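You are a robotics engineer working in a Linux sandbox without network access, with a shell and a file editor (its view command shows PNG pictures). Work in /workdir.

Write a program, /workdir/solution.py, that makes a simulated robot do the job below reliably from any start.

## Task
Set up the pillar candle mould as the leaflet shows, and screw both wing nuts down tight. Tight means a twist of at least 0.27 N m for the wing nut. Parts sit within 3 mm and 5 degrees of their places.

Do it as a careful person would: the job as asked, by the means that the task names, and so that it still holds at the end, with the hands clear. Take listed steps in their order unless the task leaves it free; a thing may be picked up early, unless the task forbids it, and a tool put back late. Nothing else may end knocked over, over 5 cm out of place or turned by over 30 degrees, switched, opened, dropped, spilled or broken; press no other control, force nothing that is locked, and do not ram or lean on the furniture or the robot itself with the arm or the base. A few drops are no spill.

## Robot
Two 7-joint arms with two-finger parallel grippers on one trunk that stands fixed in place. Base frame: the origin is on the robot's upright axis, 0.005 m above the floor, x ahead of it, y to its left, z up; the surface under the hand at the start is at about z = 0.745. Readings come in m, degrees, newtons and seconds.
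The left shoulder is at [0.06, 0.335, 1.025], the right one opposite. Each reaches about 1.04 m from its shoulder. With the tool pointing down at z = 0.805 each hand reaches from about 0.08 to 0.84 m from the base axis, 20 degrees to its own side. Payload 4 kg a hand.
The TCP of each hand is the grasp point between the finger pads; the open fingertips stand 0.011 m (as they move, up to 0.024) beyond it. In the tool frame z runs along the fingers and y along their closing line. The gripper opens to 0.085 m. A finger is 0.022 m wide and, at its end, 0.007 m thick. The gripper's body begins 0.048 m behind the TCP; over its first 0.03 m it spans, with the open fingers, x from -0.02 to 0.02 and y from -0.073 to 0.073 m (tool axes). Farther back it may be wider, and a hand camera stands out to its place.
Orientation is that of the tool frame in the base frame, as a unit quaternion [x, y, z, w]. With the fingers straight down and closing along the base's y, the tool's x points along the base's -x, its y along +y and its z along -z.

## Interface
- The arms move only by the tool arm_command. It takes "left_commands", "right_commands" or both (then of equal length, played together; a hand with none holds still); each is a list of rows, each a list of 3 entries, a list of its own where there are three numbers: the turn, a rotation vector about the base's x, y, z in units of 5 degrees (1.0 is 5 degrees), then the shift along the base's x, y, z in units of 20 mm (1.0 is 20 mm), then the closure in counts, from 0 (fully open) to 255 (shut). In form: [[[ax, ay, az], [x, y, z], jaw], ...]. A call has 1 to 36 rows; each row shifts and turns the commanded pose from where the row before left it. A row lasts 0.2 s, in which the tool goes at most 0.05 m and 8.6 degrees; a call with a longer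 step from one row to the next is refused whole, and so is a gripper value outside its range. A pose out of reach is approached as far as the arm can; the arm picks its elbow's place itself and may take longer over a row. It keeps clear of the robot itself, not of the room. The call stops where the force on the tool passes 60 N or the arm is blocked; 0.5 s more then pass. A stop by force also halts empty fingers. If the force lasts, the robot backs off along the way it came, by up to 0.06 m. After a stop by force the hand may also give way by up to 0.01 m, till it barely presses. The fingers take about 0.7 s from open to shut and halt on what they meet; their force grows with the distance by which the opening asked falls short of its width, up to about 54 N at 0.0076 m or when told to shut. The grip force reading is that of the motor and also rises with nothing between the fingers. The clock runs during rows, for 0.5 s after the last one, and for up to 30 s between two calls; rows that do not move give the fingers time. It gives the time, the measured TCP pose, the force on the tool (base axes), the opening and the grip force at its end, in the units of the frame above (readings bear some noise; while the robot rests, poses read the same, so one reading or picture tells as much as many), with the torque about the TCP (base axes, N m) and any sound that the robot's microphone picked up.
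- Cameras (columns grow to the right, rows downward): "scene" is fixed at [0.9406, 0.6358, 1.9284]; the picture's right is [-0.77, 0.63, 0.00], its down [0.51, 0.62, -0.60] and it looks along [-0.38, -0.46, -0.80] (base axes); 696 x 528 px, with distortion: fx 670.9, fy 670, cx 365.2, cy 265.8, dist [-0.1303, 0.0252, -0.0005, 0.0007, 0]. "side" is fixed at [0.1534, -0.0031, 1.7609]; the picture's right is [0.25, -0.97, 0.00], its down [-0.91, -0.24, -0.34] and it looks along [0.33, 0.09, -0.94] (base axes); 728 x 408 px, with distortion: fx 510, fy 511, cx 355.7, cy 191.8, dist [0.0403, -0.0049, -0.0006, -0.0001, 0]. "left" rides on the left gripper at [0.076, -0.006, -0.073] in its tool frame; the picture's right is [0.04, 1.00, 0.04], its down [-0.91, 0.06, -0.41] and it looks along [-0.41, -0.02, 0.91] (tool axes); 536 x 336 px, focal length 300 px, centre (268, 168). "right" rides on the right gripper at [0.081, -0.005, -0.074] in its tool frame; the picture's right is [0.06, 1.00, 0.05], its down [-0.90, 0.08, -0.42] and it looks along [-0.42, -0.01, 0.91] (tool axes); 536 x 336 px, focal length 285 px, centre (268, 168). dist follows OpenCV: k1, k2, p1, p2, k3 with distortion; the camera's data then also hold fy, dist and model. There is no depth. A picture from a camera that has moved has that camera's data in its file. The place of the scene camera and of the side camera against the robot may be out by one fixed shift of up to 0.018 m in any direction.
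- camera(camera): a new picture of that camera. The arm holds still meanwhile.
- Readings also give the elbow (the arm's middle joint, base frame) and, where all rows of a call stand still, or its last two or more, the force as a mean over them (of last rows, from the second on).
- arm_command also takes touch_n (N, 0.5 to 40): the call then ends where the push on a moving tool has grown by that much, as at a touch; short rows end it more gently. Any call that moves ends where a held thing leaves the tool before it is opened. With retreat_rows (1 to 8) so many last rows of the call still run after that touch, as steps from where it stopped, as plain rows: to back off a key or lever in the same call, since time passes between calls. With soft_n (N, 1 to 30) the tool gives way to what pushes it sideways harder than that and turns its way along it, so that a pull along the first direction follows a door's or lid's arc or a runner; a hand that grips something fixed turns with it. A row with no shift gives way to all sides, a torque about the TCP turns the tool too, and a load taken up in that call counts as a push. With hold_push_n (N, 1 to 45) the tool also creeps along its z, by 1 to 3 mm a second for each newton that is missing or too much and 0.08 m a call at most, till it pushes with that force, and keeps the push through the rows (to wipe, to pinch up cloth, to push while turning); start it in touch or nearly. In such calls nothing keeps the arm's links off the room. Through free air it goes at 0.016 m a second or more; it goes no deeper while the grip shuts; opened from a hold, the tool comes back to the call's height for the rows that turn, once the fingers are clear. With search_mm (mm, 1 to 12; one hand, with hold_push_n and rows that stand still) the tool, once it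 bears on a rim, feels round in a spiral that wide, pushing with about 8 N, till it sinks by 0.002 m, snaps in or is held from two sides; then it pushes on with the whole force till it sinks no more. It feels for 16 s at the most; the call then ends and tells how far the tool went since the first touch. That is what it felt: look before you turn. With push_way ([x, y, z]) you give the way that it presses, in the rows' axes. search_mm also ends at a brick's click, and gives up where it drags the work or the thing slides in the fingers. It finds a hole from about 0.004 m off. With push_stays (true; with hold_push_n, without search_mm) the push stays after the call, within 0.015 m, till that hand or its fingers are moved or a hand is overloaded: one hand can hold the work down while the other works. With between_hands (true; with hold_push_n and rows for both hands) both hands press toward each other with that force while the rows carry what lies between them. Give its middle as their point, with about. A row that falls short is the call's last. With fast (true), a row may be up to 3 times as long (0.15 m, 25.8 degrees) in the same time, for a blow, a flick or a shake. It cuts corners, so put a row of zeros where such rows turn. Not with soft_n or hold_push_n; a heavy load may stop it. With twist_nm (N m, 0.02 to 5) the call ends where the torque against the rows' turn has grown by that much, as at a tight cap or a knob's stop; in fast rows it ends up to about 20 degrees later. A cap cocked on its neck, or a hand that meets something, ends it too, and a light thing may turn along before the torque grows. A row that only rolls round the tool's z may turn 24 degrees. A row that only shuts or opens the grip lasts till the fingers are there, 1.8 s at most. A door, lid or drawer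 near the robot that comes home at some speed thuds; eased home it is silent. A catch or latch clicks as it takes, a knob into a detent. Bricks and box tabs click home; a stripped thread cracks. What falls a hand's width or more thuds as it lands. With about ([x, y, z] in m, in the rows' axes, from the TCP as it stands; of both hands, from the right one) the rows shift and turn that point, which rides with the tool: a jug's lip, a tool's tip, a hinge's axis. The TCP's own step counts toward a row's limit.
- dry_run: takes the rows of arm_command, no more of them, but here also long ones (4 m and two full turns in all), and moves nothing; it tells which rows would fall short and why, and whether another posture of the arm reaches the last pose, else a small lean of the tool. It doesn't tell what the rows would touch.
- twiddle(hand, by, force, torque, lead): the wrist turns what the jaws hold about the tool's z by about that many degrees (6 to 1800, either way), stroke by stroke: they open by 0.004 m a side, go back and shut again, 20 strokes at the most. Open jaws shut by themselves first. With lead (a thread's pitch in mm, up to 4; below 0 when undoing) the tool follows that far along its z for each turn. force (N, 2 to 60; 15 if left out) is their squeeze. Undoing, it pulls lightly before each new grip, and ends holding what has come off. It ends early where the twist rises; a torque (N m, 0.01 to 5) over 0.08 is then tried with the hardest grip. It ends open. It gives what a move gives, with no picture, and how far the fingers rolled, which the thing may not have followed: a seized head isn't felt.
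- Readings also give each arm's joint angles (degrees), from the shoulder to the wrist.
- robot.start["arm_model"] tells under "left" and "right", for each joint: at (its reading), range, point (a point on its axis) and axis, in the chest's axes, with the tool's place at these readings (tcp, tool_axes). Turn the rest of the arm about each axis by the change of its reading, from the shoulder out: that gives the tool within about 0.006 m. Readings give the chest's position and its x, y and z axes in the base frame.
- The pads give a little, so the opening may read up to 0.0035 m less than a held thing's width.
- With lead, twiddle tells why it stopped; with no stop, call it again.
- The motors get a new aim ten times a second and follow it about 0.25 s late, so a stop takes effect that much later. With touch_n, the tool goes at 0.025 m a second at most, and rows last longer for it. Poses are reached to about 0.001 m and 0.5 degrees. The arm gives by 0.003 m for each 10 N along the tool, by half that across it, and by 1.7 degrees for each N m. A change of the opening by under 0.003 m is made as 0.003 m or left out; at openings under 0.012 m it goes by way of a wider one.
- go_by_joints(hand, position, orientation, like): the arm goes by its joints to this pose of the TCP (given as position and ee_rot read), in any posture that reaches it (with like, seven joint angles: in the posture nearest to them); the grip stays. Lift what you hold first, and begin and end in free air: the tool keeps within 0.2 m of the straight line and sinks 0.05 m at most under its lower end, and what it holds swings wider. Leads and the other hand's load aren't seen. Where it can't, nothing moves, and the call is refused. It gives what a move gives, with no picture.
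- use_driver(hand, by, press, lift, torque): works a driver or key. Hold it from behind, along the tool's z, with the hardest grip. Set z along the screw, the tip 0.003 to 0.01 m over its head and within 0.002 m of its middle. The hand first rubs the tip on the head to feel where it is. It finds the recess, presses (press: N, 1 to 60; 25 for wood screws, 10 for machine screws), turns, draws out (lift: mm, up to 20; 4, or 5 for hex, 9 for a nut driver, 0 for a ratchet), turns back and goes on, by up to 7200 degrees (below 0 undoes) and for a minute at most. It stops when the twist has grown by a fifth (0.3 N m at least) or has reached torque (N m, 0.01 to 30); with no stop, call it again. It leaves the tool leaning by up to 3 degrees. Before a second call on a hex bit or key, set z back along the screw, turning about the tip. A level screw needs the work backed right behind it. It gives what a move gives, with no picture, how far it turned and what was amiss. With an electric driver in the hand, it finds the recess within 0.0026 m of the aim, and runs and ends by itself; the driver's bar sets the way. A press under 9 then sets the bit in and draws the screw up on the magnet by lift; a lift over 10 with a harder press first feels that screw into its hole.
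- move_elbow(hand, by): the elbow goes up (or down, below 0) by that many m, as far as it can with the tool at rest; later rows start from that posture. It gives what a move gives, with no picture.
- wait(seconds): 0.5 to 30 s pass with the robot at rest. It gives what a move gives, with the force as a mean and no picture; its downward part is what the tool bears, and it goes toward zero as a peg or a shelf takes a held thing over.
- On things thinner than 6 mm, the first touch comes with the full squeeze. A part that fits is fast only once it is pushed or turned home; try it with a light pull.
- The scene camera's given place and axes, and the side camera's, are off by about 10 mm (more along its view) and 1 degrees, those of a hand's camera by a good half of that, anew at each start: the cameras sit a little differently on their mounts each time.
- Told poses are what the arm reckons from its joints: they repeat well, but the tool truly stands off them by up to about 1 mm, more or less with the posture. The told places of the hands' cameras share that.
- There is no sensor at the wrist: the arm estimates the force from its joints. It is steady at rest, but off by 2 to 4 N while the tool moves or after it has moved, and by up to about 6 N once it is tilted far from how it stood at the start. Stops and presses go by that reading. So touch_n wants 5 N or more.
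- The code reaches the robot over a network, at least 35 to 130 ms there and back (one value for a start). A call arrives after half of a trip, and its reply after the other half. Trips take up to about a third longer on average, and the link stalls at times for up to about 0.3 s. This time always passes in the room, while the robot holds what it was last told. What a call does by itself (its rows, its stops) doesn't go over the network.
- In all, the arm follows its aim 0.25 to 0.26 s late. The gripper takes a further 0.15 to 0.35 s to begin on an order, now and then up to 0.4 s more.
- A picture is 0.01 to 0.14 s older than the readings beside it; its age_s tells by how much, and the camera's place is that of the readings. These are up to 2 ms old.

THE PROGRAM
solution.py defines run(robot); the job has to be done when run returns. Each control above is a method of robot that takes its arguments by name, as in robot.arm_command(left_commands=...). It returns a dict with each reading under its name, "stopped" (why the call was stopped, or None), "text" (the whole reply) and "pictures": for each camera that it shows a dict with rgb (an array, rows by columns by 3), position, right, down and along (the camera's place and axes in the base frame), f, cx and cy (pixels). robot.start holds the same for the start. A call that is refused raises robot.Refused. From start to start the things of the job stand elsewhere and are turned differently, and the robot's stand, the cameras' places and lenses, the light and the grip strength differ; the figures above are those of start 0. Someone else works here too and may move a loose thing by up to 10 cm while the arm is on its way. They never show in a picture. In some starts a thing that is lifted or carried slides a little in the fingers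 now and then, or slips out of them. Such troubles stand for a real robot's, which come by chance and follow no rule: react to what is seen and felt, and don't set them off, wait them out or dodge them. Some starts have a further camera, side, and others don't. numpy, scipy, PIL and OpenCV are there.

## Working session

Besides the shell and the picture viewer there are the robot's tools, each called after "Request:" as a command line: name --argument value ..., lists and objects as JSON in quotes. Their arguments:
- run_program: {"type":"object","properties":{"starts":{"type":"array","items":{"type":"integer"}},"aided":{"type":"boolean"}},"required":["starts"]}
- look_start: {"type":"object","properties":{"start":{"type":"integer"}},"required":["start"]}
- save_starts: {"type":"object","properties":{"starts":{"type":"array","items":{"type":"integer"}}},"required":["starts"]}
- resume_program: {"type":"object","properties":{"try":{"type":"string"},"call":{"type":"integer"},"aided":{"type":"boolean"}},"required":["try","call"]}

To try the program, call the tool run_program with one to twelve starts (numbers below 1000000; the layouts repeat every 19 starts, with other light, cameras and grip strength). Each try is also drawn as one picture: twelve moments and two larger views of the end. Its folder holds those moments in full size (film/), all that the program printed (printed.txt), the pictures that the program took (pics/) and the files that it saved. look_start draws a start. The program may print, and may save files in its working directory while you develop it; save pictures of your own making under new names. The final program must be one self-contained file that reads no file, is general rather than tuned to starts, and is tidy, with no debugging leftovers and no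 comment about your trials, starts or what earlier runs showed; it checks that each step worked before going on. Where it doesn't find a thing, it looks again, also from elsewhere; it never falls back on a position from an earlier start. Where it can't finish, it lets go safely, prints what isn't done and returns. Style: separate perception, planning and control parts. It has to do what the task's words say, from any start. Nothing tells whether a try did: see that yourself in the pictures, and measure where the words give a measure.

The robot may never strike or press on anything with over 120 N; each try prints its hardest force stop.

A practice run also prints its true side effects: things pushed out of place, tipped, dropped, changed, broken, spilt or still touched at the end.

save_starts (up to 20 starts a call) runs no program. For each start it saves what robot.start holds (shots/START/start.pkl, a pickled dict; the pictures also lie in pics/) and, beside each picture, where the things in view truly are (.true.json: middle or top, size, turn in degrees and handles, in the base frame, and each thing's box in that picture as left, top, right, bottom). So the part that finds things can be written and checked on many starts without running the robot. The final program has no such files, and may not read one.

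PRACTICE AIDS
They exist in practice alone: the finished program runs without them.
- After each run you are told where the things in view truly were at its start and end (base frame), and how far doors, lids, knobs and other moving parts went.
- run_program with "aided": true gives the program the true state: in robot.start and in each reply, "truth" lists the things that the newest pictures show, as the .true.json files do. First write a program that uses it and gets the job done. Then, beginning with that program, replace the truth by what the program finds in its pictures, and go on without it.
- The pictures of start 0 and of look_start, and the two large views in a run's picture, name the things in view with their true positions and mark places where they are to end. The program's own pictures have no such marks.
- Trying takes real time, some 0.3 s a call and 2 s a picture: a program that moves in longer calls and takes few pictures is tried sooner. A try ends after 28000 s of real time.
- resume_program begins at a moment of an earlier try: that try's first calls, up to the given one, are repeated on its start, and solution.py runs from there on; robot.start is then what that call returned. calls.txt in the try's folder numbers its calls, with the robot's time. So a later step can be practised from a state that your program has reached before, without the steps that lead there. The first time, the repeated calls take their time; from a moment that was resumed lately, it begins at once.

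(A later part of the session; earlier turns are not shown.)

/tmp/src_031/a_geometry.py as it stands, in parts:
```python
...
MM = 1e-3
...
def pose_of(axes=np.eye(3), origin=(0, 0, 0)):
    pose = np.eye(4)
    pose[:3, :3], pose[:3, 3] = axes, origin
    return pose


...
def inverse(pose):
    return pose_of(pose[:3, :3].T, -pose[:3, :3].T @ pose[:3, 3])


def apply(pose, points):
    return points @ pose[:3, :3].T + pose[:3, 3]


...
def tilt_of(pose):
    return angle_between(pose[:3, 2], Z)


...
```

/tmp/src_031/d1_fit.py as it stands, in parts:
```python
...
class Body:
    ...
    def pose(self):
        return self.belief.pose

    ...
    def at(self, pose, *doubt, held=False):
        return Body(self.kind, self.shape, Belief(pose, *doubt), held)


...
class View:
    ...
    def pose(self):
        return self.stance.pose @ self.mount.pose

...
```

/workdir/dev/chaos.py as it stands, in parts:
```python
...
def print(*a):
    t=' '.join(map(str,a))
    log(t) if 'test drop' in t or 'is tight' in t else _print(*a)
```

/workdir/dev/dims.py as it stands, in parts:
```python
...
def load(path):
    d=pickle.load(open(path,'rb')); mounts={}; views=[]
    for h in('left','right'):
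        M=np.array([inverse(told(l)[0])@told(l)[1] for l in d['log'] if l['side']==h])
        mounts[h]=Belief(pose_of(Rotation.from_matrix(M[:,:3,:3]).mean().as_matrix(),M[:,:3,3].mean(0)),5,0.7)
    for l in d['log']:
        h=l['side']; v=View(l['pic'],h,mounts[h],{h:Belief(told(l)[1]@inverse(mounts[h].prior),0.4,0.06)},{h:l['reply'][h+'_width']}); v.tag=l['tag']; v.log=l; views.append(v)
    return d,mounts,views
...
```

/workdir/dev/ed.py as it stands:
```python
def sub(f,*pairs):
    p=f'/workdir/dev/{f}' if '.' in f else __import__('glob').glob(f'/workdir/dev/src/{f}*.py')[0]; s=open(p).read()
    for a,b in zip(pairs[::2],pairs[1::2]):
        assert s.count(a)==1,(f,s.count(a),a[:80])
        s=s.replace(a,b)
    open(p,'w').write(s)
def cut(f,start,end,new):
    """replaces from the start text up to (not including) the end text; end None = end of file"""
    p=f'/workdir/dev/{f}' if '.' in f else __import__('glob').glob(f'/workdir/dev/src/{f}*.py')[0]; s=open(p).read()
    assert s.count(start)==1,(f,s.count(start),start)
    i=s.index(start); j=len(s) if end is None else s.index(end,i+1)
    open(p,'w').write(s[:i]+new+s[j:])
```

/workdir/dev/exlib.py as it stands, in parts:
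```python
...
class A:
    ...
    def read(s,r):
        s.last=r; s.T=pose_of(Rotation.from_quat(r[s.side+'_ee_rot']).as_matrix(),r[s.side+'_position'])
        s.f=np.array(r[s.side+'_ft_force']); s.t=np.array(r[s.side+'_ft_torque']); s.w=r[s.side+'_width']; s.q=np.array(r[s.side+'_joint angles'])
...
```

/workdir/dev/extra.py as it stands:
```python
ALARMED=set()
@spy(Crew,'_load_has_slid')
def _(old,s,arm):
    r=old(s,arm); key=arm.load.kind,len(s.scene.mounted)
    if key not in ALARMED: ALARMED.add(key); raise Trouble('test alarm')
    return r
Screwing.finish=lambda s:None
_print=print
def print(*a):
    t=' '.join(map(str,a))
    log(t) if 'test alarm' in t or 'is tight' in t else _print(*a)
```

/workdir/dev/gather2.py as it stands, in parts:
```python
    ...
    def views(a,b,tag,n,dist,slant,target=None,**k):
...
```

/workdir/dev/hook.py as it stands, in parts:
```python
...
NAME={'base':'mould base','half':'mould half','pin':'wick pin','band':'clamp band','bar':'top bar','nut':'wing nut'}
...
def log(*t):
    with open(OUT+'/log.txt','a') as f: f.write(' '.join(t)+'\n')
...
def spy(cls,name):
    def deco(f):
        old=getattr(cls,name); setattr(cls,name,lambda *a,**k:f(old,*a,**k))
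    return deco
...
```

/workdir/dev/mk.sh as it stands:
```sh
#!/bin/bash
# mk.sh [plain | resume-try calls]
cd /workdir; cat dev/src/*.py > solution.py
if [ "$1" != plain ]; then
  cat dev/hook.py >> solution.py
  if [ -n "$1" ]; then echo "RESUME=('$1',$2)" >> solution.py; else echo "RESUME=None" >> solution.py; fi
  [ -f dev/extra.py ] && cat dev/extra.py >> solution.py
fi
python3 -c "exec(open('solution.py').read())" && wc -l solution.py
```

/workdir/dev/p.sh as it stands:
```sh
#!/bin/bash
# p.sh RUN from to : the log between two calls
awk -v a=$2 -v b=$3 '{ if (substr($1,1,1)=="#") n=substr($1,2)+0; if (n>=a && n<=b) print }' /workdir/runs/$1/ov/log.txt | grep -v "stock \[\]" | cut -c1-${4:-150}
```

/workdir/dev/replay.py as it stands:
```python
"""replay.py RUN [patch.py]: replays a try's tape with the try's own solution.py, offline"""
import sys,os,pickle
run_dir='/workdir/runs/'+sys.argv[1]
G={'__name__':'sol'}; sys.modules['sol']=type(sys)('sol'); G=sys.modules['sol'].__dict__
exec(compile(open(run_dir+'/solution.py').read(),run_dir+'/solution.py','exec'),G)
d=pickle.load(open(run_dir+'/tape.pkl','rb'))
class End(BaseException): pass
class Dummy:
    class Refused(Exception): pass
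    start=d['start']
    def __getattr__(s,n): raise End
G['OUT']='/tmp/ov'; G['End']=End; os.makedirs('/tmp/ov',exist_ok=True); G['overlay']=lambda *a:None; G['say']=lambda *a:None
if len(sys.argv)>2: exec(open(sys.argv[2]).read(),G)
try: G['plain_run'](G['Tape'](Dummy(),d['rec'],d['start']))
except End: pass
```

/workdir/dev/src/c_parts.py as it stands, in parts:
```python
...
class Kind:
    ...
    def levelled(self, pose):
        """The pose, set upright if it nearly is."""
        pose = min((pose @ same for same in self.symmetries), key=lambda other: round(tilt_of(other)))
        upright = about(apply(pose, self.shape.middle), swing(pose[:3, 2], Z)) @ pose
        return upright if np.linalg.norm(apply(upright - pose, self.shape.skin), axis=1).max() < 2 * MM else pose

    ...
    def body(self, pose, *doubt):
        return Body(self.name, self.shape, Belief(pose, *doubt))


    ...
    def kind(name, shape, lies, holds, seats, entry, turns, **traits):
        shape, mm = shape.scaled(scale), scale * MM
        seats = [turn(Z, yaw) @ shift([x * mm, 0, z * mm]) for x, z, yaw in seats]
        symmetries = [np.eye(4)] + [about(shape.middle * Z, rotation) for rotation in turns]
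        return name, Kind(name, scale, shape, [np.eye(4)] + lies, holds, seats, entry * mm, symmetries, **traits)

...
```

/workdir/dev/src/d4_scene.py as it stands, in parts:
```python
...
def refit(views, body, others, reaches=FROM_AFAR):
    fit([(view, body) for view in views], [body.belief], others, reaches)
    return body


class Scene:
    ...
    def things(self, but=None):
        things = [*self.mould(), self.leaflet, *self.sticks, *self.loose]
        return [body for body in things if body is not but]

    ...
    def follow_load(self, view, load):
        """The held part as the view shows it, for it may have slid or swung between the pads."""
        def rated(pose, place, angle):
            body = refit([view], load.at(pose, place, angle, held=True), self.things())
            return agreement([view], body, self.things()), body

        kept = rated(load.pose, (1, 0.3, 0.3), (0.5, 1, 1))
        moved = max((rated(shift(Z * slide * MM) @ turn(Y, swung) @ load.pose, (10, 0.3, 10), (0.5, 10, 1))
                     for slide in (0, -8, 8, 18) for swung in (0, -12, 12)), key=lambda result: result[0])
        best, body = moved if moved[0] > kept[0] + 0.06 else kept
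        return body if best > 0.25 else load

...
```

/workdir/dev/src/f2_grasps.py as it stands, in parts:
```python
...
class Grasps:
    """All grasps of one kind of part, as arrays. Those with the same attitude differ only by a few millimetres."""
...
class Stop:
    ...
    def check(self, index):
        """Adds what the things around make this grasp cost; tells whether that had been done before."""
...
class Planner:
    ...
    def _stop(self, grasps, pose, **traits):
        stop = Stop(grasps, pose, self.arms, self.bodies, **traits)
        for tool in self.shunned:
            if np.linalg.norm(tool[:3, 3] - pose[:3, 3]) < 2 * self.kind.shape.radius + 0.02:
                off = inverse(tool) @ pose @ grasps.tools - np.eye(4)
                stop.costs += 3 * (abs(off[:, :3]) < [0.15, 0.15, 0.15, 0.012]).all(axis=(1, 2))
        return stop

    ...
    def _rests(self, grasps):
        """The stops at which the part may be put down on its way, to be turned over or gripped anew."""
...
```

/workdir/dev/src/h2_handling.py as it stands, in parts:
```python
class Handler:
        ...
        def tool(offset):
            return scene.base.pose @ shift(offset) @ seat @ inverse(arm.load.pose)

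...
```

Request:
run_program --starts '[81,90,93,97,99,92]' --aided true

```text
start 81: the program ran to its end; ended at 1055 s after 693 calls; force stops 0; side effects: none; picture: runs/034_start81/film.png
truly, at the start (base frame, m): mould base middle [0.64, 0.13, 0.805], turned 149.0 degrees; wick pin middle [0.462, 0.272, 0.81], turned 93.0 degrees; mould half middle [0.57, 0.487, 0.802], turned -93.0 degrees; mould half middle [0.503, 0.374, 0.802], turned -168.0 degrees; clamp band middle [0.466, -0.118, 0.765], turned -22.0 degrees; top bar middle [0.681, -0.135, 0.768], turned -94.0 degrees; wing nut middle [0.637, -0.256, 0.761], turned -5.0 degrees; wing nut middle [0.576, -0.118, 0.761], turned -130.0 degrees; mould half board middle [0.54, 0.401, 0.749], turned -80.0 degrees; mould clamp board middle [0.601, -0.13, 0.753], turned -94.0 degrees; mould leaflet middle [0.872, 0.152, 0.876], turned -85.0 degrees
truly, at the end (base frame, m): mould base middle [0.641, 0.13, 0.805], turned 149.0 degrees; wick pin middle [0.641, 0.13, 0.807], turned 95.0 degrees; mould half middle [0.652, 0.123, 0.802], turned -31.0 degrees; mould half middle [0.63, 0.137, 0.802], turned 149.0 degrees; clamp band middle [0.641, 0.13, 0.808], turned -31.0 degrees; top bar middle [0.641, 0.13, 0.854], turned -31.0 degrees; wing nut middle [0.69, 0.1, 0.876], turned -20.0 degrees; wing nut middle [0.591, 0.161, 0.876], turned 162.0 degrees
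#169 Setback: the half is not where it was thought to be.
#280 Setback: the half is not where it was thought to be.
#693 The mould is set up and both wing nuts are tight.

start 90: the program ran to its end; ended at 1268 s after 792 calls; force stops 0; side effects: none; picture: runs/034_start90/film.png
truly, at the start (base frame, m): mould base middle [0.525, 0.068, 0.812], turned -46.0 degrees; wick pin middle [0.576, 0.431, 0.816], turned 77.0 degrees; mould half middle [0.677, 0.355, 0.807], turned 179.0 degrees; mould half middle [0.457, 0.396, 0.807], turned 154.0 degrees; clamp band middle [0.437, -0.279, 0.766], turned 35.0 degrees; top bar middle [0.637, -0.217, 0.768], turned -77.0 degrees; wing nut middle [0.449, -0.099, 0.751], turned -9.0 degrees; wing nut middle [0.604, -0.101, 0.761], turned -163.0 degrees; mould half board middle [0.555, 0.345, 0.75], turned -84.0 degrees; mould clamp board middle [0.554, -0.236, 0.754], turned -77.0 degrees; mould leaflet middle [0.828, 0.089, 0.877], turned -89.0 degrees
truly, at the end (base frame, m): mould base middle [0.524, 0.068, 0.812], turned -46.0 degrees; wick pin middle [0.524, 0.068, 0.813], turned 45.0 degrees; mould half middle [0.514, 0.078, 0.808], turned 134.0 degrees; mould half middle [0.534, 0.057, 0.808], turned -46.0 degrees; clamp band middle [0.524, 0.067, 0.814], turned 134.0 degrees; top bar middle [0.524, 0.067, 0.864], turned 134.0 degrees; wing nut middle [0.48, 0.113, 0.887], turned -27.0 degrees; wing nut middle [0.569, 0.023, 0.888], turned 149.0 degrees
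#168 Setback: the half is not where it was thought to be.
#192 Setback: the part left the fingers.
#287 Setback: the part left the fingers.
#319 Setback: the part left the fingers.
#349 Setback: the part left the fingers.
#792 The mould is set up and both wing nuts are tight.

start 93: the program ran to its end; ended at 1654 s after 1301 calls; force stops 0; side effects: the hand isn't clear of mould nut; picture: runs/034_start93/film.png
truly, at the start (base frame, m): mould base middle [0.627, -0.06, 0.82], turned 40.0 degrees; wick pin middle [0.749, 0.293, 0.824], turned -15.0 degrees; mould half middle [0.679, 0.142, 0.815], turned -69.0 degrees; mould half middle [0.584, 0.319, 0.815], turned -23.0 degrees; clamp band middle [0.465, -0.402, 0.776], turned 173.0 degrees; top bar middle [0.64, -0.357, 0.778], turned -103.0 degrees; wing nut middle [0.421, -0.309, 0.765], turned 83.0 degrees; wing nut middle [0.675, -0.398, 0.772], turned -129.0 degrees; mould clamp board middle [0.565, -0.34, 0.764], turned -103.0 degrees; mould half board middle [0.618, 0.22, 0.759], turned -103.0 degrees
truly, at the end (base frame, m): mould base middle [0.627, -0.06, 0.82], turned 40.0 degrees; wick pin middle [0.627, -0.06, 0.821], turned -49.0 degrees; mould half middle [0.638, -0.051, 0.816], turned 40.0 degrees; mould half middle [0.616, -0.069, 0.816], turned -140.0 degrees; clamp band middle [0.627, -0.06, 0.822], turned 40.0 degrees; top bar middle [0.627, -0.06, 0.872], turned 40.0 degrees; wing nut middle [0.421, -0.309, 0.765], turned 83.0 degrees; wing nut middle [0.675, -0.398, 0.772], turned -129.0 degrees; mould clamp board middle [0.565, -0.34, 0.764], turned -103.0 degrees
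#224 Setback: the part left the fingers.
#278 Setback: the part left the fingers.
#308 Setback: the half is not where it was thought to be.
#332 Setback: the part left the fingers.
#359 Setback: the part left the fingers.
#530 Setback: the part left the fingers.
#592 Setback: the part left the fingers.
#618 Setback: the part left the fingers.
#1301 CRASH RuntimeError('too many calls')

start 97: the program ran to its end; ended at 1092 s after 658 calls; force stops 0; side effects: none; picture: runs/034_start97/film.png
truly, at the start (base frame, m): mould base middle [0.551, 0.136, 0.812], turned -145.0 degrees; wick pin middle [0.53, 0.468, 0.816], turned 166.0 degrees; mould half middle [0.392, 0.373, 0.807], turned 97.0 degrees; mould half middle [0.542, 0.336, 0.807], turned 140.0 degrees; clamp band middle [0.446, -0.133, 0.77], turned 146.0 degrees; top bar middle [0.627, -0.139, 0.772], turned -90.0 degrees; wing nut middle [0.454, -0.25, 0.765], turned -106.0 degrees; wing nut middle [0.535, -0.253, 0.765], turned 70.0 degrees; mould clamp board middle [0.546, -0.139, 0.758], turned -90.0 degrees; mould half board middle [0.48, 0.449, 0.753], turned -84.0 degrees; mould leaflet middle [0.783, 0.179, 0.881], turned -83.0 degrees
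truly, at the end (base frame, m): mould base middle [0.551, 0.136, 0.812], turned -145.0 degrees; wick pin middle [0.551, 0.136, 0.813], turned 112.0 degrees; mould half middle [0.54, 0.128, 0.808], turned -145.0 degrees; mould half middle [0.563, 0.144, 0.808], turned 35.0 degrees; clamp band middle [0.551, 0.136, 0.814], turned -145.0 degrees; top bar middle [0.551, 0.136, 0.862], turned -144.0 degrees; wing nut middle [0.669, 0.131, 0.759], turned -104.0 degrees; wing nut middle [0.502, 0.101, 0.885], turned 44.0 degrees
#167 Setback: the part left the fingers.
#261 Setback: the half is sliding out of the fingers.
#658 The mould is set up and both wing nuts are tight.

start 99: the program ran to its end; ended at 942 s after 623 calls; force stops 0; side effects: none; picture: runs/034_start99/film.png
truly, at the start (base frame, m): mould base middle [0.464, -0.015, 0.824], turned -151.0 degrees; wick pin middle [0.542, 0.374, 0.829], turned -9.0 degrees; mould half middle [0.417, 0.239, 0.819], turned 13.0 degrees; mould half middle [0.432, 0.408, 0.819], turned 145.0 degrees; clamp band middle [0.441, -0.267, 0.78], turned 76.0 degrees; top bar middle [0.559, -0.299, 0.78], turned -157.0 degrees; wing nut middle [0.362, -0.29, 0.775], turned 82.0 degrees; wing nut middle [0.616, -0.343, 0.764], turned 30.0 degrees; mould clamp board middle [0.48, -0.267, 0.767], turned -105.0 degrees; mould half board middle [0.519, 0.282, 0.763], turned -94.0 degrees; mould leaflet middle [0.787, -0.017, 0.89], turned -96.0 degrees
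truly, at the end (base frame, m): mould base middle [0.464, -0.015, 0.824], turned -151.0 degrees; wick pin middle [0.464, -0.015, 0.826], turned -101.0 degrees; mould half middle [0.477, -0.008, 0.821], turned 29.0 degrees; mould half middle [0.452, -0.022, 0.821], turned -151.0 degrees; clamp band middle [0.465, -0.015, 0.827], turned -151.0 degrees; top bar middle [0.464, -0.015, 0.877], turned -151.0 degrees; wing nut middle [0.52, 0.016, 0.902], turned -143.0 degrees; wing nut middle [0.409, -0.046, 0.902], turned 39.0 degrees; mould clamp board middle [0.48, -0.267, 0.767], turned -105.0 degrees
#137 Setback: the half is sliding out of the fingers.
#168 Setback: the part left the fingers.
#443 Setback: the part left the fingers.
#491 Setback: the nut is not where it was thought to be.
#623 The mould is set up and both wing nuts are tight.

start 92: the program ran to its end; ended at 1030 s after 635 calls; force stops 0; side effects: none; picture: runs/034_start92/film.png
truly, at the start (base frame, m): mould base middle [0.591, -0.095, 0.808], turned 166.0 degrees; wick pin middle [0.772, 0.284, 0.813], turned 131.0 degrees; mould half middle [0.763, 0.098, 0.804], turned 169.0 degrees; mould half middle [0.654, 0.142, 0.804], turned 157.0 degrees; clamp band middle [0.518, -0.292, 0.764], turned -142.0 degrees; top bar middle [0.708, -0.322, 0.766], turned 95.0 degrees; wing nut middle [0.629, -0.394, 0.759], turned 115.0 degrees; wing nut middle [0.668, -0.397, 0.76], turned -111.0 degrees; mould clamp board middle [0.635, -0.335, 0.752], turned -90.0 degrees; mould half board middle [0.663, 0.192, 0.749], turned -97.0 degrees
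truly, at the end (base frame, m): mould base middle [0.59, -0.095, 0.808], turned 166.0 degrees; wick pin middle [0.59, -0.096, 0.809], turned 86.0 degrees; mould half middle [0.604, -0.099, 0.804], turned -14.0 degrees; mould half middle [0.577, -0.092, 0.804], turned 166.0 degrees; clamp band middle [0.591, -0.096, 0.81], turned -14.0 degrees; top bar middle [0.59, -0.096, 0.859], turned 166.0 degrees; wing nut middle [0.531, -0.08, 0.882], turned 28.0 degrees; wing nut middle [0.65, -0.111, 0.882], turned -160.0 degrees
#101 Setback: the pin is sliding out of the fingers.
#459 Setback: the nut is not where it was thought to be.
#635 The mould is set up and both wing nuts are tight.
```

```bash
cd /workdir; rm dev/extra.py; dev/p.sh 034_start93 640 790 | cut -c1-170 | head -40; echo; dev/p.sh 034_start93 1270 1301 | cut -c1-170 | head -12; echo; dev/p.sh 034_start97 400 660 | grep -v "confirm True" | cut -c1-170
```

```text
#641 993s confirm True 0.79 [-0.1 0.1 0.1] err [0.1 0. -0.6] t90/90
#644 998s pick w10.0 [-0.3 -0.8 0.3]
#647 1000s load bar 0.72 [-0.1 0.2 -0.] [0.2 0.1 3.8] err [0.7 -0.5 -1.1] t90/90
#650 1005s feel True [0.1 -0.3 6.1] f [-0.1 -0.5 1.4]
#660 1019s relocate bar 0.82 2 moved [0.3 -0.5 -1.3] err [0.3 -0.5 -0.] t88/90
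#660 1019s plan right rough w11.7 lean 0>0 seat None to [531.6 -287.2 775.8] t88 1s
#665 1029s confirm True 0.67 [-0. -0.3 0.] err [0.3 -0.9 0.] t88/90
#670 1035s pick w10.0 [-0.3 -0.5 1.9]
#673 1037s load bar 0.78 [-0.5 0.2 0.] [0.1 -0.1 0.] err [-0.3 -0.4 0.5] t88/90
#676 1040s feel True [0.3 -0.2 7.] f [-1.5 -0.7 1.6]
#686 1054s relocate bar 0.85 2 moved [-0.3 -0.3 -1.] err [0.7 -0.3 0.] t90/90
#686 1054s plan right rough w11.7 lean 15>15 seat None to [531.6 -287.2 775.7] t90 1s
#690 1063s confirm True 0.87 [-0.3 -0.1 0.1] err [0.5 -0.4 0.1] t90/90
#695 1069s pick w10.0 [-1.3 -0.2 1.]
#698 1071s load bar 0.80 [-0.2 0. 0.1] [0. -0.1 -0.3] err [-0.2 -0.6 -0.5] t90/90
#701 1074s feel True [0.1 0.3 7.9] f [0.5 0. -0.9]
#711 1088s relocate bar 0.86 2 moved [0.5 0.2 -0.7] err [0.5 -0.8 -0.] t88/90
#711 1088s plan right rough w10.9 lean 7>7 seat None to [531.6 -287.2 775.6] t88 1s
#715 1095s confirm True 0.89 [-0.2 -0.2 0.1] err [0.2 -1. 0.1] t88/90
#720 1101s pick w10.0 [0.5 0.6 0.6]
#723 1103s load bar 0.75 [0.5 -0.2 0.] [-0.1 -0. -0.1] err [0.5 0.1 -0.2] t88/90
#726 1107s feel True [0. -0.3 7.3] f [-0.3 -0.2 1.1]
#736 1120s relocate bar 0.81 2 moved [-0.4 -0.5 -0.3] err [-0.4 -0.5 0.4] t89/90
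#736 1120s plan right rough w10.9 lean 15>15 seat None to [531.6 -287.2 775.8] t89 1s
#740 1129s confirm True 0.81 [0.1 -0. -0.2] err [-0.2 -0.5 0.2] t90/90
#745 1135s pick w10.0 [0. 0.4 0.4]
#748 1137s load bar 0.72 [0.2 0. 0.] [0. -0.1 -0.1] err [0.1 -0.6 0.4] t90/90
#751 1140s feel True [-0. 0.2 7.4] f [-2. -0.9 -1.2]
#761 1155s relocate bar 0.83 2 moved [0.1 -0.2 -1.] err [0.1 -0.2 -0.1] t88/90
#761 1155s plan right rough w11.1 lean 8>8 seat None to [523.6 -319.2 775.4] t88 1s
#765 1162s confirm True 0.86 [-0.2 0.1 0.1] err [-0.1 -0.1 -0.] t88/90
#770 1168s pick w10.0 [-0.2 -0.4 0.7]
#773 1170s load bar 0.81 [0.4 -0.2 0.] [-0.1 0.1 -0.1] err [0.5 0. -0.2] t88/89
#776 1174s feel True [-0.6 -0.2 7.4] f [-0.1 0. 0.3]
#786 1188s relocate bar 0.72 2 moved [-0.9 -0.4 1.5] err [0.1 -0.4 2.1] t89/90
#786 1188s plan right rough w10.9 lean 0>0 seat None to [523.6 -319.2 776.] t89 1s
#790 1196s confirm True 0.71 [0.6 -0.2 -0.4] err [0.7 -0.6 1.7] t90/90

#1270 1601s pick w19.9 [-0.2 -0. 0.]
#1275 1608s load bar 0.78 [-0.6 -0.1 2.1] [-0. 0. 0.2] err [-0.4 -0.3 0.3] t0/180
#1279 1613s load bar 0.67 [-0.2 -0.1 1.3] [-0. -1.2 0.2] err [0.1 -0.7 1.3] t1/180
#1279 1613s mould True 0.75 [-0.3 0.1 -0.4] 0.2 err [-0.3 -0.5 -0.7]
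#1281 1616s feel True [-0.1 0.3 6.] f [-0.9 -0.3 2.3]
#1291 1629s seat True bar 0.75 [-0.3 -0.3 0.2] err [-0. -0.9 -0.5] t1/180 mould True 0.77 [0.2 -0.1 -0.1] -0.1 err [-0.1 -0.5 -0.8] pin 0.34 half 0.68
A bar is in its seat.
#1297 1637s relocate nut 0.63 2 moved [1.2 0.2 0.9] err [0.1 0.1 0.2] t0/0
#1297 1637s plan right w39.1 lean 0>0 seat None to [490. -326. 765.4] t0 5s
#1301 1654s pick w49.2 [-0. 0.2 -21.4]
Traceback (most recent call last):
  File "solution.py", line 2454, in run

#405 651s pick w19.2 [-0.4 0. 0.5]
#410 661s load bar 0.83 [-0.4 -0.2 0.2] [-0. -0.7 0.3] err [-0.8 0.6 -0.] t1/0
Setback: test alarm.
#411 668s feel True [0.7 0.3 38.8] f [0.7 0.4 0.8]
#429 689s relocate bar 0.70 2 moved [-1.4 4.9 -1.6] err [-1. 0.1 -0.6] t6/11
#429 689s plan right w19.4 lean 6>0 seat 0 to [550.5 135.8 856.6] t0 0s
#439 706s pick w20.4 [0.8 -0.2 1.1]
#444 710s load bar 0.76 [0.3 -0.4 0.2] [-0.2 -0.9 0.1] err [-0.8 -0.1 0.] t4/11
#448 714s load bar 0.75 [0.3 -0.4 0.2] [-0.2 -1.1 0.1] err [-0.8 -0. -0.1] t1/12
#448 714s mould True 0.62 [-0.2 0. -0.2] -0.1 err [-0.7 -0.4 -1.2]
#450 717s feel True [-0.2 0.1 6.] f [0.1 2.1 -0.2]
#460 729s seat True bar 0.74 [0.1 0. -0.3] err [-0.5 0.1 -1.4] t1/0 mould True 0.64 [0.4 0.3 -0.4] -0.0 err [-0.5 0.1 -1.6] pin 0.22 half 0.69 half 0.
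A bar is in its seat.
#466 738s relocate nut 0.59 2 moved [1.5 0.4 -0.9] err [-0.3 0.3 -0.5] t113/114
#466 738s plan right w37.9 lean 31>57 seat None to [468. -217.3 762.7] t26 3s
#476 758s pick w37.6 [-0.6 -0.2 0.6]
#479 760s load nut 0.77 [-0.6 -0. 0.1] [-0. -0.3 0.1] err [-0.5 -0.1 -0.4] t114/113
Setback: test alarm.
#480 763s feel True [0. -0. 36.6] f [0. 0.7 0.5]
#496 786s relocate nut 0.63 2 moved [0.6 -0.4 -0.3] err [-0.3 -0.2 -0.7] t113/114
#496 786s plan right w37.9 lean 23>64 seat None to [465.7 -218. 762.7] t26 3s
#507 810s pick w37.6 [0.4 0.8 0.3]
#512 820s load nut 0.70 [-0.5 -0. 0.1] [-0. -0.2 0.2] err [-0.3 -0. -0.] t73/73
#514 828s REFUSED go_by_joints it found no way there; nothing moved
#518 842s feel True [0. 0.7 8.1] f [1. -0.2 0.1]
#529 855s relocate nut 0.72 2 moved [-3.6 6. -0.2] err [-0.6 0. -0.5] t0/0
#529 855s plan left w37.9 lean 0>0 seat 0 to [599.1 170.8 872.6] t0 0s
#539 875s pick w37.6 [0. 0.3 -0.3]
#544 890s load nut 0.79 [1.6 -0. 0.3] [-0.1 -0.5 -0.2] err [-0.5 0.9 1.2] t1/0
#548 894s load nut 0.73 [1.6 -0. 0.3] [-0. -0.3 0.] err [0.3 0.2 1.2] t1/0
#548 894s mould True 0.73 [-0.6 -1.1 0.4] -0.1 err [-0.9 -1.2 -1.1]
#550 897s feel True [-0.2 -0.2 7.7] f [0.5 -0.2 2.]
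A wing nut is tight.
#562 919s relocate nut 0.55 2 moved [0.7 -0.2 1.7] err [-0.9 0.6 -0.3] t114/114
#565 926s relocate nut 0.54 3 moved [0.5 -0. 1.2] err [-1.1 0.8 -0.9] t114/114
#565 926s plan right w37.9 lean 24>64 seat None to [536.3 -228. 762.7] t26 4s
#576 949s pick w37.6 [0.9 0.7 1.2]
#580 956s load nut 0.80 [-0.1 0. 1.9] [-0. 4.5 0.1] err [-0.9 0.7 -0.2] t70/70
Setback: test alarm.
#581 959s feel True [0. 0.4 45.2] f [2. 0.8 1.9]
#598 981s relocate nut 0.71 2 moved [1.6 15.5 -12.1] err [-0.4 -0.5 0.1] t97/97
#598 981s plan left w37.9 lean 45>38 seat None to [541.7 -218.7 761.1] t14 3s
#610 1007s pick w38.0 [-0.4 0.1 -0.1]
#616 1014s load nut 0.87 [1.1 0. -0.1] [-0.1 -0.4 0.7] err [0. -0.7 0.3] t34/34
#618 1019s feel True [0.9 -0.9 7.9] f [1. 1.8 3.3]
#631 1042s relocate nut 0.60 2 moved [-3.7 3. -0.8] err [-0.7 0. -1.1] t0/0
#631 1042s plan right w37.9 lean 0>0 seat 1 to [500.8 101. 872.6] t0 0s
#640 1055s pick w37.6 [-0.4 0. 0.6]
#645 1069s load nut 0.66 [0.1 0. 0.] [-0. -0.1 -0.] err [-0.6 -0.1 -0.7] t0/0
#649 1073s load nut 0.69 [1.2 -0.1 0.2] [0. -0.3 -0.2] err [-1.5 -0.2 1.1] t0/0
#649 1073s mould True 0.76 [0. -0.2 0.3] 0.1 err [-1. -0.3 -1.2]
#651 1076s feel True [-0.2 0.4 6.8] f [0.1 -0.3 1.7]
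A wing nut is tight.
The mould is set up and both wing nuts are tight.
#658 1092s cpu 101.413817502
```

```bash
cd /workdir; python3 - <<'EOF'
import glob,re,collections
import numpy as np
np.set_printoptions(precision=1,suppress=True,linewidth=200)
D=collections.defaultdict(list)
v=lambda s:np.array(s.split(),float)
for f in sorted(glob.glob('runs/02[5-9]_*/ov/log.txt')+glob.glob('runs/03*_*/ov/log.txt')):
    L=open(f).read().split('\n')
    for i,l in enumerate(L[:-2]):
        m=re.match(r'#(\d+) \d+s load (\w+) ([\d.]+) \[(.*?)\] \[(.*?)\] err \[(.*?)\]',l)
        b=re.match(r'.* mould True .* err \[(.*?)\]',L[i+1]); c=re.match(r'.* feel (\w+) \[(.*?)\]',L[i+2])
        if m and b and c:
            rel=v(m[6])-v(b[1]); D[m[2]].append((f.split('/')[1]+'#'+m[1],v(m[4]),v(m[5]),rel,v(c[2])[2]))
for k,R in D.items():
    S=np.array([r[1] for r in R]); E=np.array([r[3] for r in R]); h=np.hypot(E[:,0],E[:,1])
    print(k,len(R),'xshift pct',np.percentile(S[:,0],[2,10,50,90,98]),'relxy',np.percentile(h,[50,90,98]),'relz',np.percentile(E[:,2],[2,10,50,90,98]))
    if k in('nut','pin'):
        for r in R:
            if abs(r[1][0])>(.6 if k=='nut' else 1.2) or r[3][2]>2 or r[4]>6.5: print('   ',*r)
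EOF
```

```text
pin 94 xshift pct [-0.7 -0.1  0.6  1.2  1.4] relxy [0.9 1.4 1.7] relz [-0.   0.4  1.7  3.1  4.8]
    025_start19#76 [ 1.  -0.1 -0.1] [-0.  -0.8 -0. ] [0.6 0.2 2.1] 5.4
    025_start25#77 [ 0.5 -0.1 -0.1] [-0.  -0.4  0. ] [-0.5  0.9  5.1] 11.4
    025_start25#82 [ 0.4 -0.1  0. ] [-0.  -0.1  0. ] [-0.3  0.   7.5] 13.8
    025_start25#94 [ 0.1 -0.  -0. ] [-0.1 -0.1 -0. ] [ 0.1 -0.1  4.8] 7.5
    025_start25#127 [ 1.2 -0.  -0.1] [-0.  -0.7 -0. ] [ 0.9 -0.4  2.7] 5.7
    025_start33#70 [ 0.4  0.  -0.1] [ 0.  -0.5  0. ] [ 0.6 -0.4  2.2] 5.1
    026_start44#112 [ 0.9  0.1 -0.1] [ 0.1 -0.8  0. ] [ 0.9 -0.5  3. ] 6.2
    026_start49#76 [ 0.8 -0.2 -0.1] [ 0.1 -0.8  0. ] [ 0.9 -1.2  2.3] 5.3
    026_start50#74 [ 1.4 -0.2 -0.1] [-0.1 -0.9 -0. ] [ 1.1 -1.3  1.6] 5.5
    026_start54#74 [ 0.8 -0.3 -0. ] [-0. -1. -0.] [ 0.5 -1.   2.5] 5.5
    026_start64#70 [ 1.4 -0.3 -0.1] [-0.2 -1.4 -0. ] [ 1.  -1.5  1.1] 5.7
    027_start69#207 [ 0.4  0.  -0.1] [ 0.  -0.3 -0. ] [ 0.9 -0.4  2.5] 5.9
    027_start73#101 [-0.1 -0.1 -0.1] [-0.1 -0.3 -0. ] [0.1 0.  2.2] 5.4
    027_start75#103 [ 1.3 -0.3  0.1] [-0.1  0.2  0. ] [0.7 1.5 4.2] 11.3
    027_start75#108 [-1.7  0.  -0.1] [ 0.1 -0.1 -0. ] [0.2 0.6 4.2] 10.9
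    027_start75#120 [-0.  -0.2 -0. ] [-0.   0.1 -0. ] [0.4 0.3 3.2] 6.6
    029_start57#103 [ 0.3  0.  -0.1] [-0.1 -0.7 -0. ] [1.  0.  2.2] 5.4
    029_start67#122 [-0.3  0.1 -2.8] [ 0.1 -2.3  0. ] [ 0.7 -1.4  2.9] 7.0
    029_start67#127 [0. 0. 0.] [0. 0. 0.] [ 1.2 -0.8  3.2] 7.0
    029_start67#134 [-1.4  0.1 -0.1] [ 0.1 -0.3  0. ] [ 0.8 -0.4  3.1] 6.7
    029_start70#109 [ 1.5 -0.1 -0.1] [ 0.  -0.9  0. ] [0.2 0.1 0.2] 4.9
    029_start71#100 [ 1.2 -0.2 -0.1] [-0.1 -1.  -0. ] [0.  1.3 2.5] 6.0
    029_start73#102 [-0.1 -0.  -0.1] [ 0.  -0.6  0. ] [ 0.2 -0.7  2.2] 5.5
    029_start75#101 [ 1.5 -0.1  0. ] [-0.2 -0.6 -0. ] [ 0.3 -0.9  1.9] 5.5
    030_start82#76 [ 0.2 -0.  -0.2] [ 0.  -0.9  0. ] [ 1.  -0.4  2.1] 5.7
    031_start90#74 [ 1. -0. -0.] [ 0.1 -0.4  0. ] [ 1.3 -0.4  3. ] 5.8
    031_start92#74 [ 0.8 -0.2  0. ] [ 0.1 -0.5  0.1] [ 0.4 -1.3  3.4] 6.1
    031_start93#74 [ 0.1 -0.2 -0.1] [ 0.  -0.7  0. ] [ 0.5 -1.1  1. ] 8.6
    031_start95#75 [ 0.7 -0.1 -0.1] [ 0.1 -0.6  0. ] [ 1.5 -0.4  2.5] 5.5
    032_start93#74 [ 0.1 -0.2 -0.1] [ 0.  -0.7  0. ] [ 0.5 -1.1  1. ] 8.6
    033_start94#405 [ 1.  -0.   0.2] [ 0.1  0.7 -0. ] [-0.4 -0.4  3. ] 7.7
    033_start94#410 [-0.4 -0.1  0.1] [-0.   0.4  0. ] [-0.2  0.3  3.1] 7.8
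    033_start94#417 [ 0.1 -0.   0.1] [-0.   0.2  0. ] [0.3 0.8 2.7] 10.4
    033_start94#431 [-0.1 -0.1  0.1] [-0.1  0.1  0. ] [-0.3  0.2  2.3] 7.4
    033_start94#477 [ 1.3  0.1 -0.1] [ 0.1 -1.3  0. ] [ 1.1  1.6 -0.3] 5.3
    034_start90#107 [ 1.1 -0.1 -0. ] [ 0.  -0.3  0. ] [ 1.3 -0.4  3.3] 5.7
    034_start92#135 [ 1.1 -0.   0. ] [ 0.2 -0.5  0. ] [0.1 0.8 2.4] 5.1
    034_start97#108 [ 0.9  0.  -0. ] [-0.1 -0.3 -0. ] [0.2 0.2 2.3] 5.0
half 258 xshift pct [-0.5 -0.3  0.   0.5  0.9] relxy [0.7 1.2 1.5] relz [-0.1  0.4  1.2  1.8  2.1]
band 73 xshift pct [-0.6 -0.4 -0.1  0.3  0.5] relxy [0.6 1.3 1.4] relz [-1.  -0.5  0.2  1.2  1.6]
bar 69 xshift pct [-0.7 -0.4  0.1  0.4  0.8] relxy [0.6 1.  1.5] relz [-1.  -0.1  0.7  1.5  2. ]
nut 125 xshift pct [-0.8 -0.5  0.   1.   1.8] relxy [0.7 1.5 1.8] relz [-0.8 -0.2  0.8  2.1  3.2]
    025_start29#477 [1.1 0.  0.2] [ 0.1 -0.4 -0.1] [-0.7  1.3  2. ] 7.9
    026_start42#274 [-0.3  0.  -0.1] [ 0.   0.1 -0.1] [ 0.6 -0.6  0.9] 7.1
    026_start47#493 [-0.5  0.  -0. ] [ 0.   0.2 -0.4] [-0.9  0.2 -0.1] 7.0
    026_start53#424 [-0.8  0.  -0.2] [-0.   0.2 -0.1] [-0.9 -0.1  0.4] 4.3
    026_start54#484 [-0.9 -0.  -0.1] [ 0.1  0.1 -0.6] [-0.5  0.6  0.6] 5.2
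    026_start55#509 [1.1 0.  0.2] [ 0.1 -0.2  0. ] [0.4 0.9 3.2] 6.1
    026_start64#498 [0.5 0.  0.1] [ 0.  -0.3  0. ] [-1.   1.1  1.9] 6.8
    027_start71#800 [1.2 0.1 0.3] [ 0.  -0.2 -0.3] [-0.8  1.4  2.5] 5.8
    029_start60#654 [-0.7 -0.1 -0.2] [-0.   0.4  0.2] [ 0.1 -0.1  0. ] 4.1
    029_start65#518 [1.8 0.1 0.3] [-0.  -0.4 -0.2] [-0.8  2.   1.8] 7.1
    029_start67#555 [ 0.7 -0.1 -0. ] [0.  0.2 0. ] [0.8 0.6 0.7] 4.9
    029_start71#664 [0.9 0.1 0.2] [ 0.  -0.4 -0.1] [0.4 1.8 2.9] 5.5
    029_start73#826 [-0.7  0.1 -0.1] [-0.2  0.2  0.2] [-0.6  0.   0.4] 4.5
    030_start78#296 [1.2 0.  0.2] [ 0.  -0.3 -0.3] [0.2 1.5 3.1] 8.4
    030_start79#288 [0.7 0.  0.1] [ 0.1 -0.1  0.1] [-0.2  0.4  1.5] 5.3
    030_start79#483 [-0.1 -0.   0.2] [ 0.  -0.1 -0. ] [-0.4  1.5  2.4] 5.8
    030_start80#275 [ 0.2  0.  -0. ] [-0.   0.1  0. ] [-0.2 -0.4  0.7] 6.6
    030_start80#501 [ 0.3  0.  -0. ] [-0.   0.2 -0. ] [ 0.1 -0.4  0. ] 6.7
    030_start82#486 [-0.8  0.  -0.1] [ 0.   0.  -0.2] [0.1 0.3 1.1] 4.7
    030_start83#442 [ 1.6 -0.   0.3] [ 0.  -0.4 -0.2] [-0.4  1.1  2.1] 8.6
    030_start84#271 [0.9 0.  2.5] [-0.   0.6 -0.1] [-1.1  0.8  1.4] 4.3
    030_start85#285 [-0.7  0.1 -0.2] [-0.1  0.2  0. ] [-0.8 -0.7  0.3] 6.4
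    030_start85#504 [-0. -0.  0.] [-0.1  0.  -0. ] [ 0.3 -0.5  0.7] 6.8
    030_start87#292 [ 0.9 -0.1  0.1] [ 0.2 -0.  -0.2] [0.1 0.1 2.1] 4.7
    031_start90#513 [2.1 0.  0.3] [-0.  -0.5 -0.1] [0.1 1.7 3.8] 6.7
    031_start91#510 [ 0.9 -0.1  0.2] [ 0.1 -0.7  0.1] [0.3 1.  2.5] 5.9
    031_start92#362 [-0.1  0.  -0. ] [ 0.   0.1 -0.1] [-0.3  1.   0.9] 6.8
    031_start93#506 [ 1.4 -0.   0.2] [ 0.1 -0.6 -0.1] [-0.5  1.5  2.5] 6.3
    031_start94#287 [-1.   0.  -0.2] [0.  0.4 0.1] [ 0.1 -0.7 -1.1] 3.7
    031_start97#301 [ 0.3 -0.1 -0. ] [ 0.1  0.3 -0.3] [0.  0.2 1.1] 7.4
    031_start99#278 [0.3 0.  0. ] [ 0.   0.1 -0.1] [-0.6 -0.2  1. ] 6.8
    031_start99#519 [1.9 0.  0.3] [-0.  -0.5 -0.2] [-1.   0.7  1.4] 7.9
    032_start93#368 [ 1.8 -0.1  0.3] [ 0.1 -0.7 -0.1] [-1.2  1.3  3.5] 7.7
    034_start90#687 [1.2 0.  0.2] [ 0.  -0.  -0.1] [1.  0.6 1.5] 5.7
    034_start90#784 [0.  0.  0.1] [-0.  -0.  -0.3] [0.7 1.9 3.1] 5.5
    034_start97#548 [ 1.6 -0.   0.3] [-0.  -0.3  0. ] [1.2 1.4 2.3] 7.7
    034_start97#649 [ 1.2 -0.1  0.2] [ 0.  -0.3 -0.2] [-0.5  0.1  2.3] 6.8
```

```bash
cd /workdir; dev/p.sh 034_start93 560 641 | cut -c1-150; cat > /tmp/p_bar.py <<'EOF'
@spy(Planner,'plan')
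def _(old,s):
    if NOW['n']>=660:
        g=Grasps(s.kind,s.kind.holds); src=s._stop(g,s.part.pose); rests=s._rests(g)
        builtins.print('pose',s.part.pose.round(3).tolist(),'finite src',np.isfinite(src.costs).sum(1),'spots',s._spots)
        idx=np.flatnonzero(np.isfinite(src.costs).any(0))
        for i in idx: src.check(i)
        for i in idx: builtins.print(i,f'w{g.widths[i]/MM:.0f} lean {180-tilt_of(s.part.pose@g.tools[i]):.0f}',src.costs[:,i],'rests',sum(np.isfinite(r.costs[:,i]).any() for r in rests if tilt_of(r.then.pose)<1),[round(tilt_of(r.pose)) for r in rests if tilt_of(r.then.pose)<1 and np.isfinite(r.costs[:,i]).any()][:1])
        raise End
    return old(s)
EOF
OMP_NUM_THREADS=1 timeout 570 python3 dev/replay.py 034_start93 /tmp/p_bar.py 2>&1 | grep -v Setback | cut -c1-420 | tail -42
```

```text
#561 868s load bar 0.78 [0.5 -0. -0.] [-0. -0.2 0.2] err [0.5 -0.7 0.2] t0/0
Setback: test alarm.
#563 870s load bar 0.78 [0.4 -0. -0.] [-0. -0.2 0.2] err [0.5 -0.7 0.1] t0/0
#565 874s feel True [0.7 -0.3 8.1] f [-0.4 -1.2 2.]
#581 897s relocate bar 0.81 2 moved [1.1 -0. -0.1] err [-0.1 -1. -0.5] t0/0
#581 897s plan right w20.1 lean 0>0 seat 0 to [627.3 -60.4 866.4] t0 0s
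#586 911s confirm True 0.75 [-0.4 0.2 0.1] err [-0.5 -0.8 -0.4] t0/0
#589 915s pick w19.9 [0.5 -0.3 0.4]
#592 923s !! stopped:stopped (right hand): the held thing left the tool; the commanded pose is now the measured one
Setback: the part left the fingers.
#602 934s stock ['bar [634.1 -261.4] t6']
#608 942s relocate bar 0.85 2 moved [-0.3 0.4 0.9] err [-0.3 0.1 -0.1] t4/5
#608 942s plan right w20.1 lean 4>0 seat 0 to [627.3 -60.4 866.4] t0 0s
#612 948s confirm True 0.83 [0.1 0. 0.1] err [-0.2 0.1 -0.] t4/5
#615 951s pick w19.9 [-0.5 0.1 -0.1]
#618 960s !! stopped:stopped in row 5 (right hand): the held thing left the tool; the commanded pose is now the measured one heard:thud
Setback: the part left the fingers.
#627 970s stock ['bar [630.9 -202.4] t88']
#634 980s relocate bar 0.72 2 moved [0.3 0.3 -2.] err [0.2 -0.1 -0.7] t90/90
#634 980s plan right rough w19.6 lean 10>10 seat None to [531.3 -287.1 776.3] t90 2s
#641 993s confirm True 0.79 [-0.1 0.1 0.1] err [0.1 0. -0.6] t90/90
1435 w10 lean 45 [inf  5.] rests 0 []
1436 w10 lean 45 [inf 5.5] rests 0 []
1437 w10 lean 52 [inf inf] rests 0 []
1438 w10 lean 52 [inf 6.2] rests 0 []
1439 w10 lean 52 [inf 6.7] rests 0 []
1488 w10 lean 2 [inf  2.] rests 0 []
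1489 w10 lean 2 [inf 2.5] rests 0 []
1490 w10 lean 2 [inf  3.] rests 0 []
1491 w10 lean 7 [inf 1.9] rests 0 []
1492 w10 lean 7 [inf 2.4] rests 0 []
1493 w10 lean 7 [inf 2.9] rests 0 []
1494 w10 lean 15 [2.2 2. ] rests 0 []
1495 w10 lean 15 [2.7 2.5] rests 0 []
1496 w10 lean 15 [3.2 3. ] rests 0 []
1497 w10 lean 22 [inf 2.1] rests 0 []
1498 w10 lean 22 [inf 2.6] rests 0 []
1499 w10 lean 22 [inf 3.1] rests 0 []
1500 w10 lean 30 [inf 2.4] rests 0 []
1501 w10 lean 30 [inf 2.9] rests 0 []
1502 w10 lean 30 [inf 3.4] rests 0 []
1503 w10 lean 37 [inf 3.9] rests 0 []
1504 w10 lean 37 [inf 4.4] rests 0 []
1505 w10 lean 37 [inf 4.9] rests 0 []
1508 w10 lean 45 [inf 7.2] rests 0 []
1614 w10 lean 45 [inf  7.] rests 0 []
1615 w10 lean 45 [inf 7.5] rests 0 []
1616 w10 lean 45 [inf  8.] rests 0 []
1617 w10 lean 38 [inf 4.5] rests 0 []
1618 w10 lean 38 [inf  5.] rests 0 []
1619 w10 lean 38 [inf 5.5] rests 0 []
1620 w10 lean 30 [inf 3.4] rests 0 []
1621 w10 lean 30 [inf 3.9] rests 0 []
1622 w10 lean 30 [inf 4.4] rests 0 []
1623 w10 lean 23 [inf 2.9] rests 0 []
1624 w10 lean 23 [inf 3.4] rests 0 []
1625 w10 lean 23 [inf 3.9] rests 0 []
1626 w10 lean 15 [inf 2.5] rests 0 []
1627 w10 lean 15 [inf  3.] rests 0 []
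1628 w10 lean 15 [inf 3.5] rests 0 []
1629 w10 lean 8 [inf 2.2] rests 0 []
1630 w10 lean 8 [inf 2.7] rests 0 []
1631 w10 lean 8 [inf 3.2] rests 0 []
```

```bash
cd /workdir/dev; cat > /tmp/e.py <<'EOF'
from ed import *
sub('c_','''        """The pose, set upright if it nearly is."""
        pose = min((pose @ same for same in self.symmetries), key=lambda other: round(tilt_of(other)))
''','''        """Of the like poses the one with z, and then y, most upward; it is set upright if it nearly is."""
        pose = min((pose @ same for same in self.symmetries),
                   key=lambda other: (round(tilt_of(other)), other[2, 1] < -0.3))
''')
EOF
PYTHONPATH=. python3 /tmp/e.py; cd ..; cat > /tmp/p_ld.py <<'EOF'
ALT={}
@spy(Scene,'follow_load')
def _(old,s,view,load):
    b=old(s,view,load); ALT.clear()
    for p in ((1,.3,.3),(.5,.3,1),(.4,.3,1.5),(.3,.3,2)):
        ALT[p]=refit([view],load.at(load.pose,p,(.5,1,1),held=True),s.things())
    ALT['none']=load; ALT['used']=b; NOW['v']=view
    return b
def E(body,pose):
    m=apply(pose,body.shape.middle); T=[t for t in NOW['truth'] if t['name']==NAME[body.kind]]
    return min((m-t['centre'] for t in T),key=np.linalg.norm,default=np.full(3,np.nan))/MM
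@spy(Scene,'follow_mould')
def _(old,s,views,held=()):
    r=old(s,views,held)
    if held and r and ALT and views[0] is NOW['v']:
        v=NOW['v']; tool=v.pose_of(held[0])@inverse(held[0].pose)
        builtins.print('LD',sys.argv[1],NOW['n'],held[0].kind,*(f'{x:.2f}' for b in ALT.values() for x in (E(b,v.pose_of(b))-E(s.base,s.base.pose))@tool[:3,:3]),flush=True); ALT.clear()
    return r
EOF
export OMP_NUM_THREADS=1 OPENBLAS_NUM_THREADS=1
(ls runs | grep -E '^031_|030_start(78|79|83|84|85|87)' | xargs -P2 -I{} sh -c 'timeout 400 python3 dev/replay.py {} /tmp/p_ld.py 2>&1 | grep ^LD > /tmp/ld_{}.txt') ; cat /tmp/ld_*.txt | wc -l
```

```text
Still running in the background as job /tmp/bash_jobs.1000/1ea1295bd5f7 (pid 11017).
```

```bash
cd /workdir; python3 - <<'EOF'
import glob,collections,numpy as np
np.set_printoptions(precision=2,suppress=True,linewidth=200)
D=collections.defaultdict(list)
for f in sorted(glob.glob('/tmp/ld_*.txt')):
    for l in open(f):
        w=l.split(); D[w[3]].append(np.array(w[4:],float).reshape(-1,3))
for k,v in D.items():
    A=np.array(v); A=A[np.isfinite(A).all((1,2))]; A=A[abs(A[:,4,2])<5]
    print(k,len(A),'x mean',A[:,:,0].mean(0),'x sd',A[:,:,0].std(0),'max',abs(A[:,:,0]).max(0),'| y',A[:,0,1].mean().round(2),A[:,0,1].std().round(2),'| z sd',A[:,:,2].std(0))
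EOF
```

```text
pin 19 x mean [0.81 0.88 0.88 0.84 0.2  0.81] x sd [0.5  0.5  0.5  0.53 0.54 0.5 ] max [1.65 1.64 1.63 1.63 1.31 1.65] | y -0.05 0.41 | z sd [0.9  0.77 0.76 0.79 0.94 0.9 ]
half 37 x mean [0.39 0.29 0.28 0.26 0.19 0.32] x sd [0.63 0.42 0.43 0.44 0.6  0.43] max [2.89 1.31 1.31 1.31 1.3  1.31] | y -0.14 0.42 | z sd [0.83 0.47 0.47 0.47 0.92 0.56]
band 18 x mean [-0.61 -0.55 -0.54 -0.52 -0.57 -0.61] x sd [0.38 0.41 0.42 0.44 0.53 0.38] max [1.28 1.33 1.34 1.36 1.63 1.28] | y 0.05 0.43 | z sd [0.48 0.53 0.54 0.55 0.53 0.48]
bar 18 x mean [-0.06 -0.04 -0.05 -0.07 -0.11 -0.12] x sd [0.26 0.32 0.32 0.34 0.51 0.28] max [0.52 0.61 0.63 0.68 1.06 0.66] | y 0.05 0.5 | z sd [0.97 0.66 0.65 0.66 1.06 0.67]
nut 40 x mean [0.59 0.3  0.23 0.19 0.18 0.42] x sd [1.14 0.93 0.94 0.96 0.98 1.05] max [5.03 4.95 4.94 4.94 4.94 5.03] | y -0.15 0.46 | z sd [1.29 0.75 0.71 0.72 1.41 1.06]
```

```bash
cd /workdir/dev; cat > /tmp/e.py <<'EOF'
from ed import *
sub('d4','rated(load.pose, (1, 0.3, 0.3), (0.5, 1, 1))','rated(load.pose, (0.4, 0.3, 1.5), (0.5, 1, 1))')
EOF
PYTHONPATH=. python3 /tmp/e.py; cd ..; ls dev/extra.py; dev/mk.sh
```

```text
2460 solution.pyls: cannot access 'dev/extra.py': No such file or directory
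```

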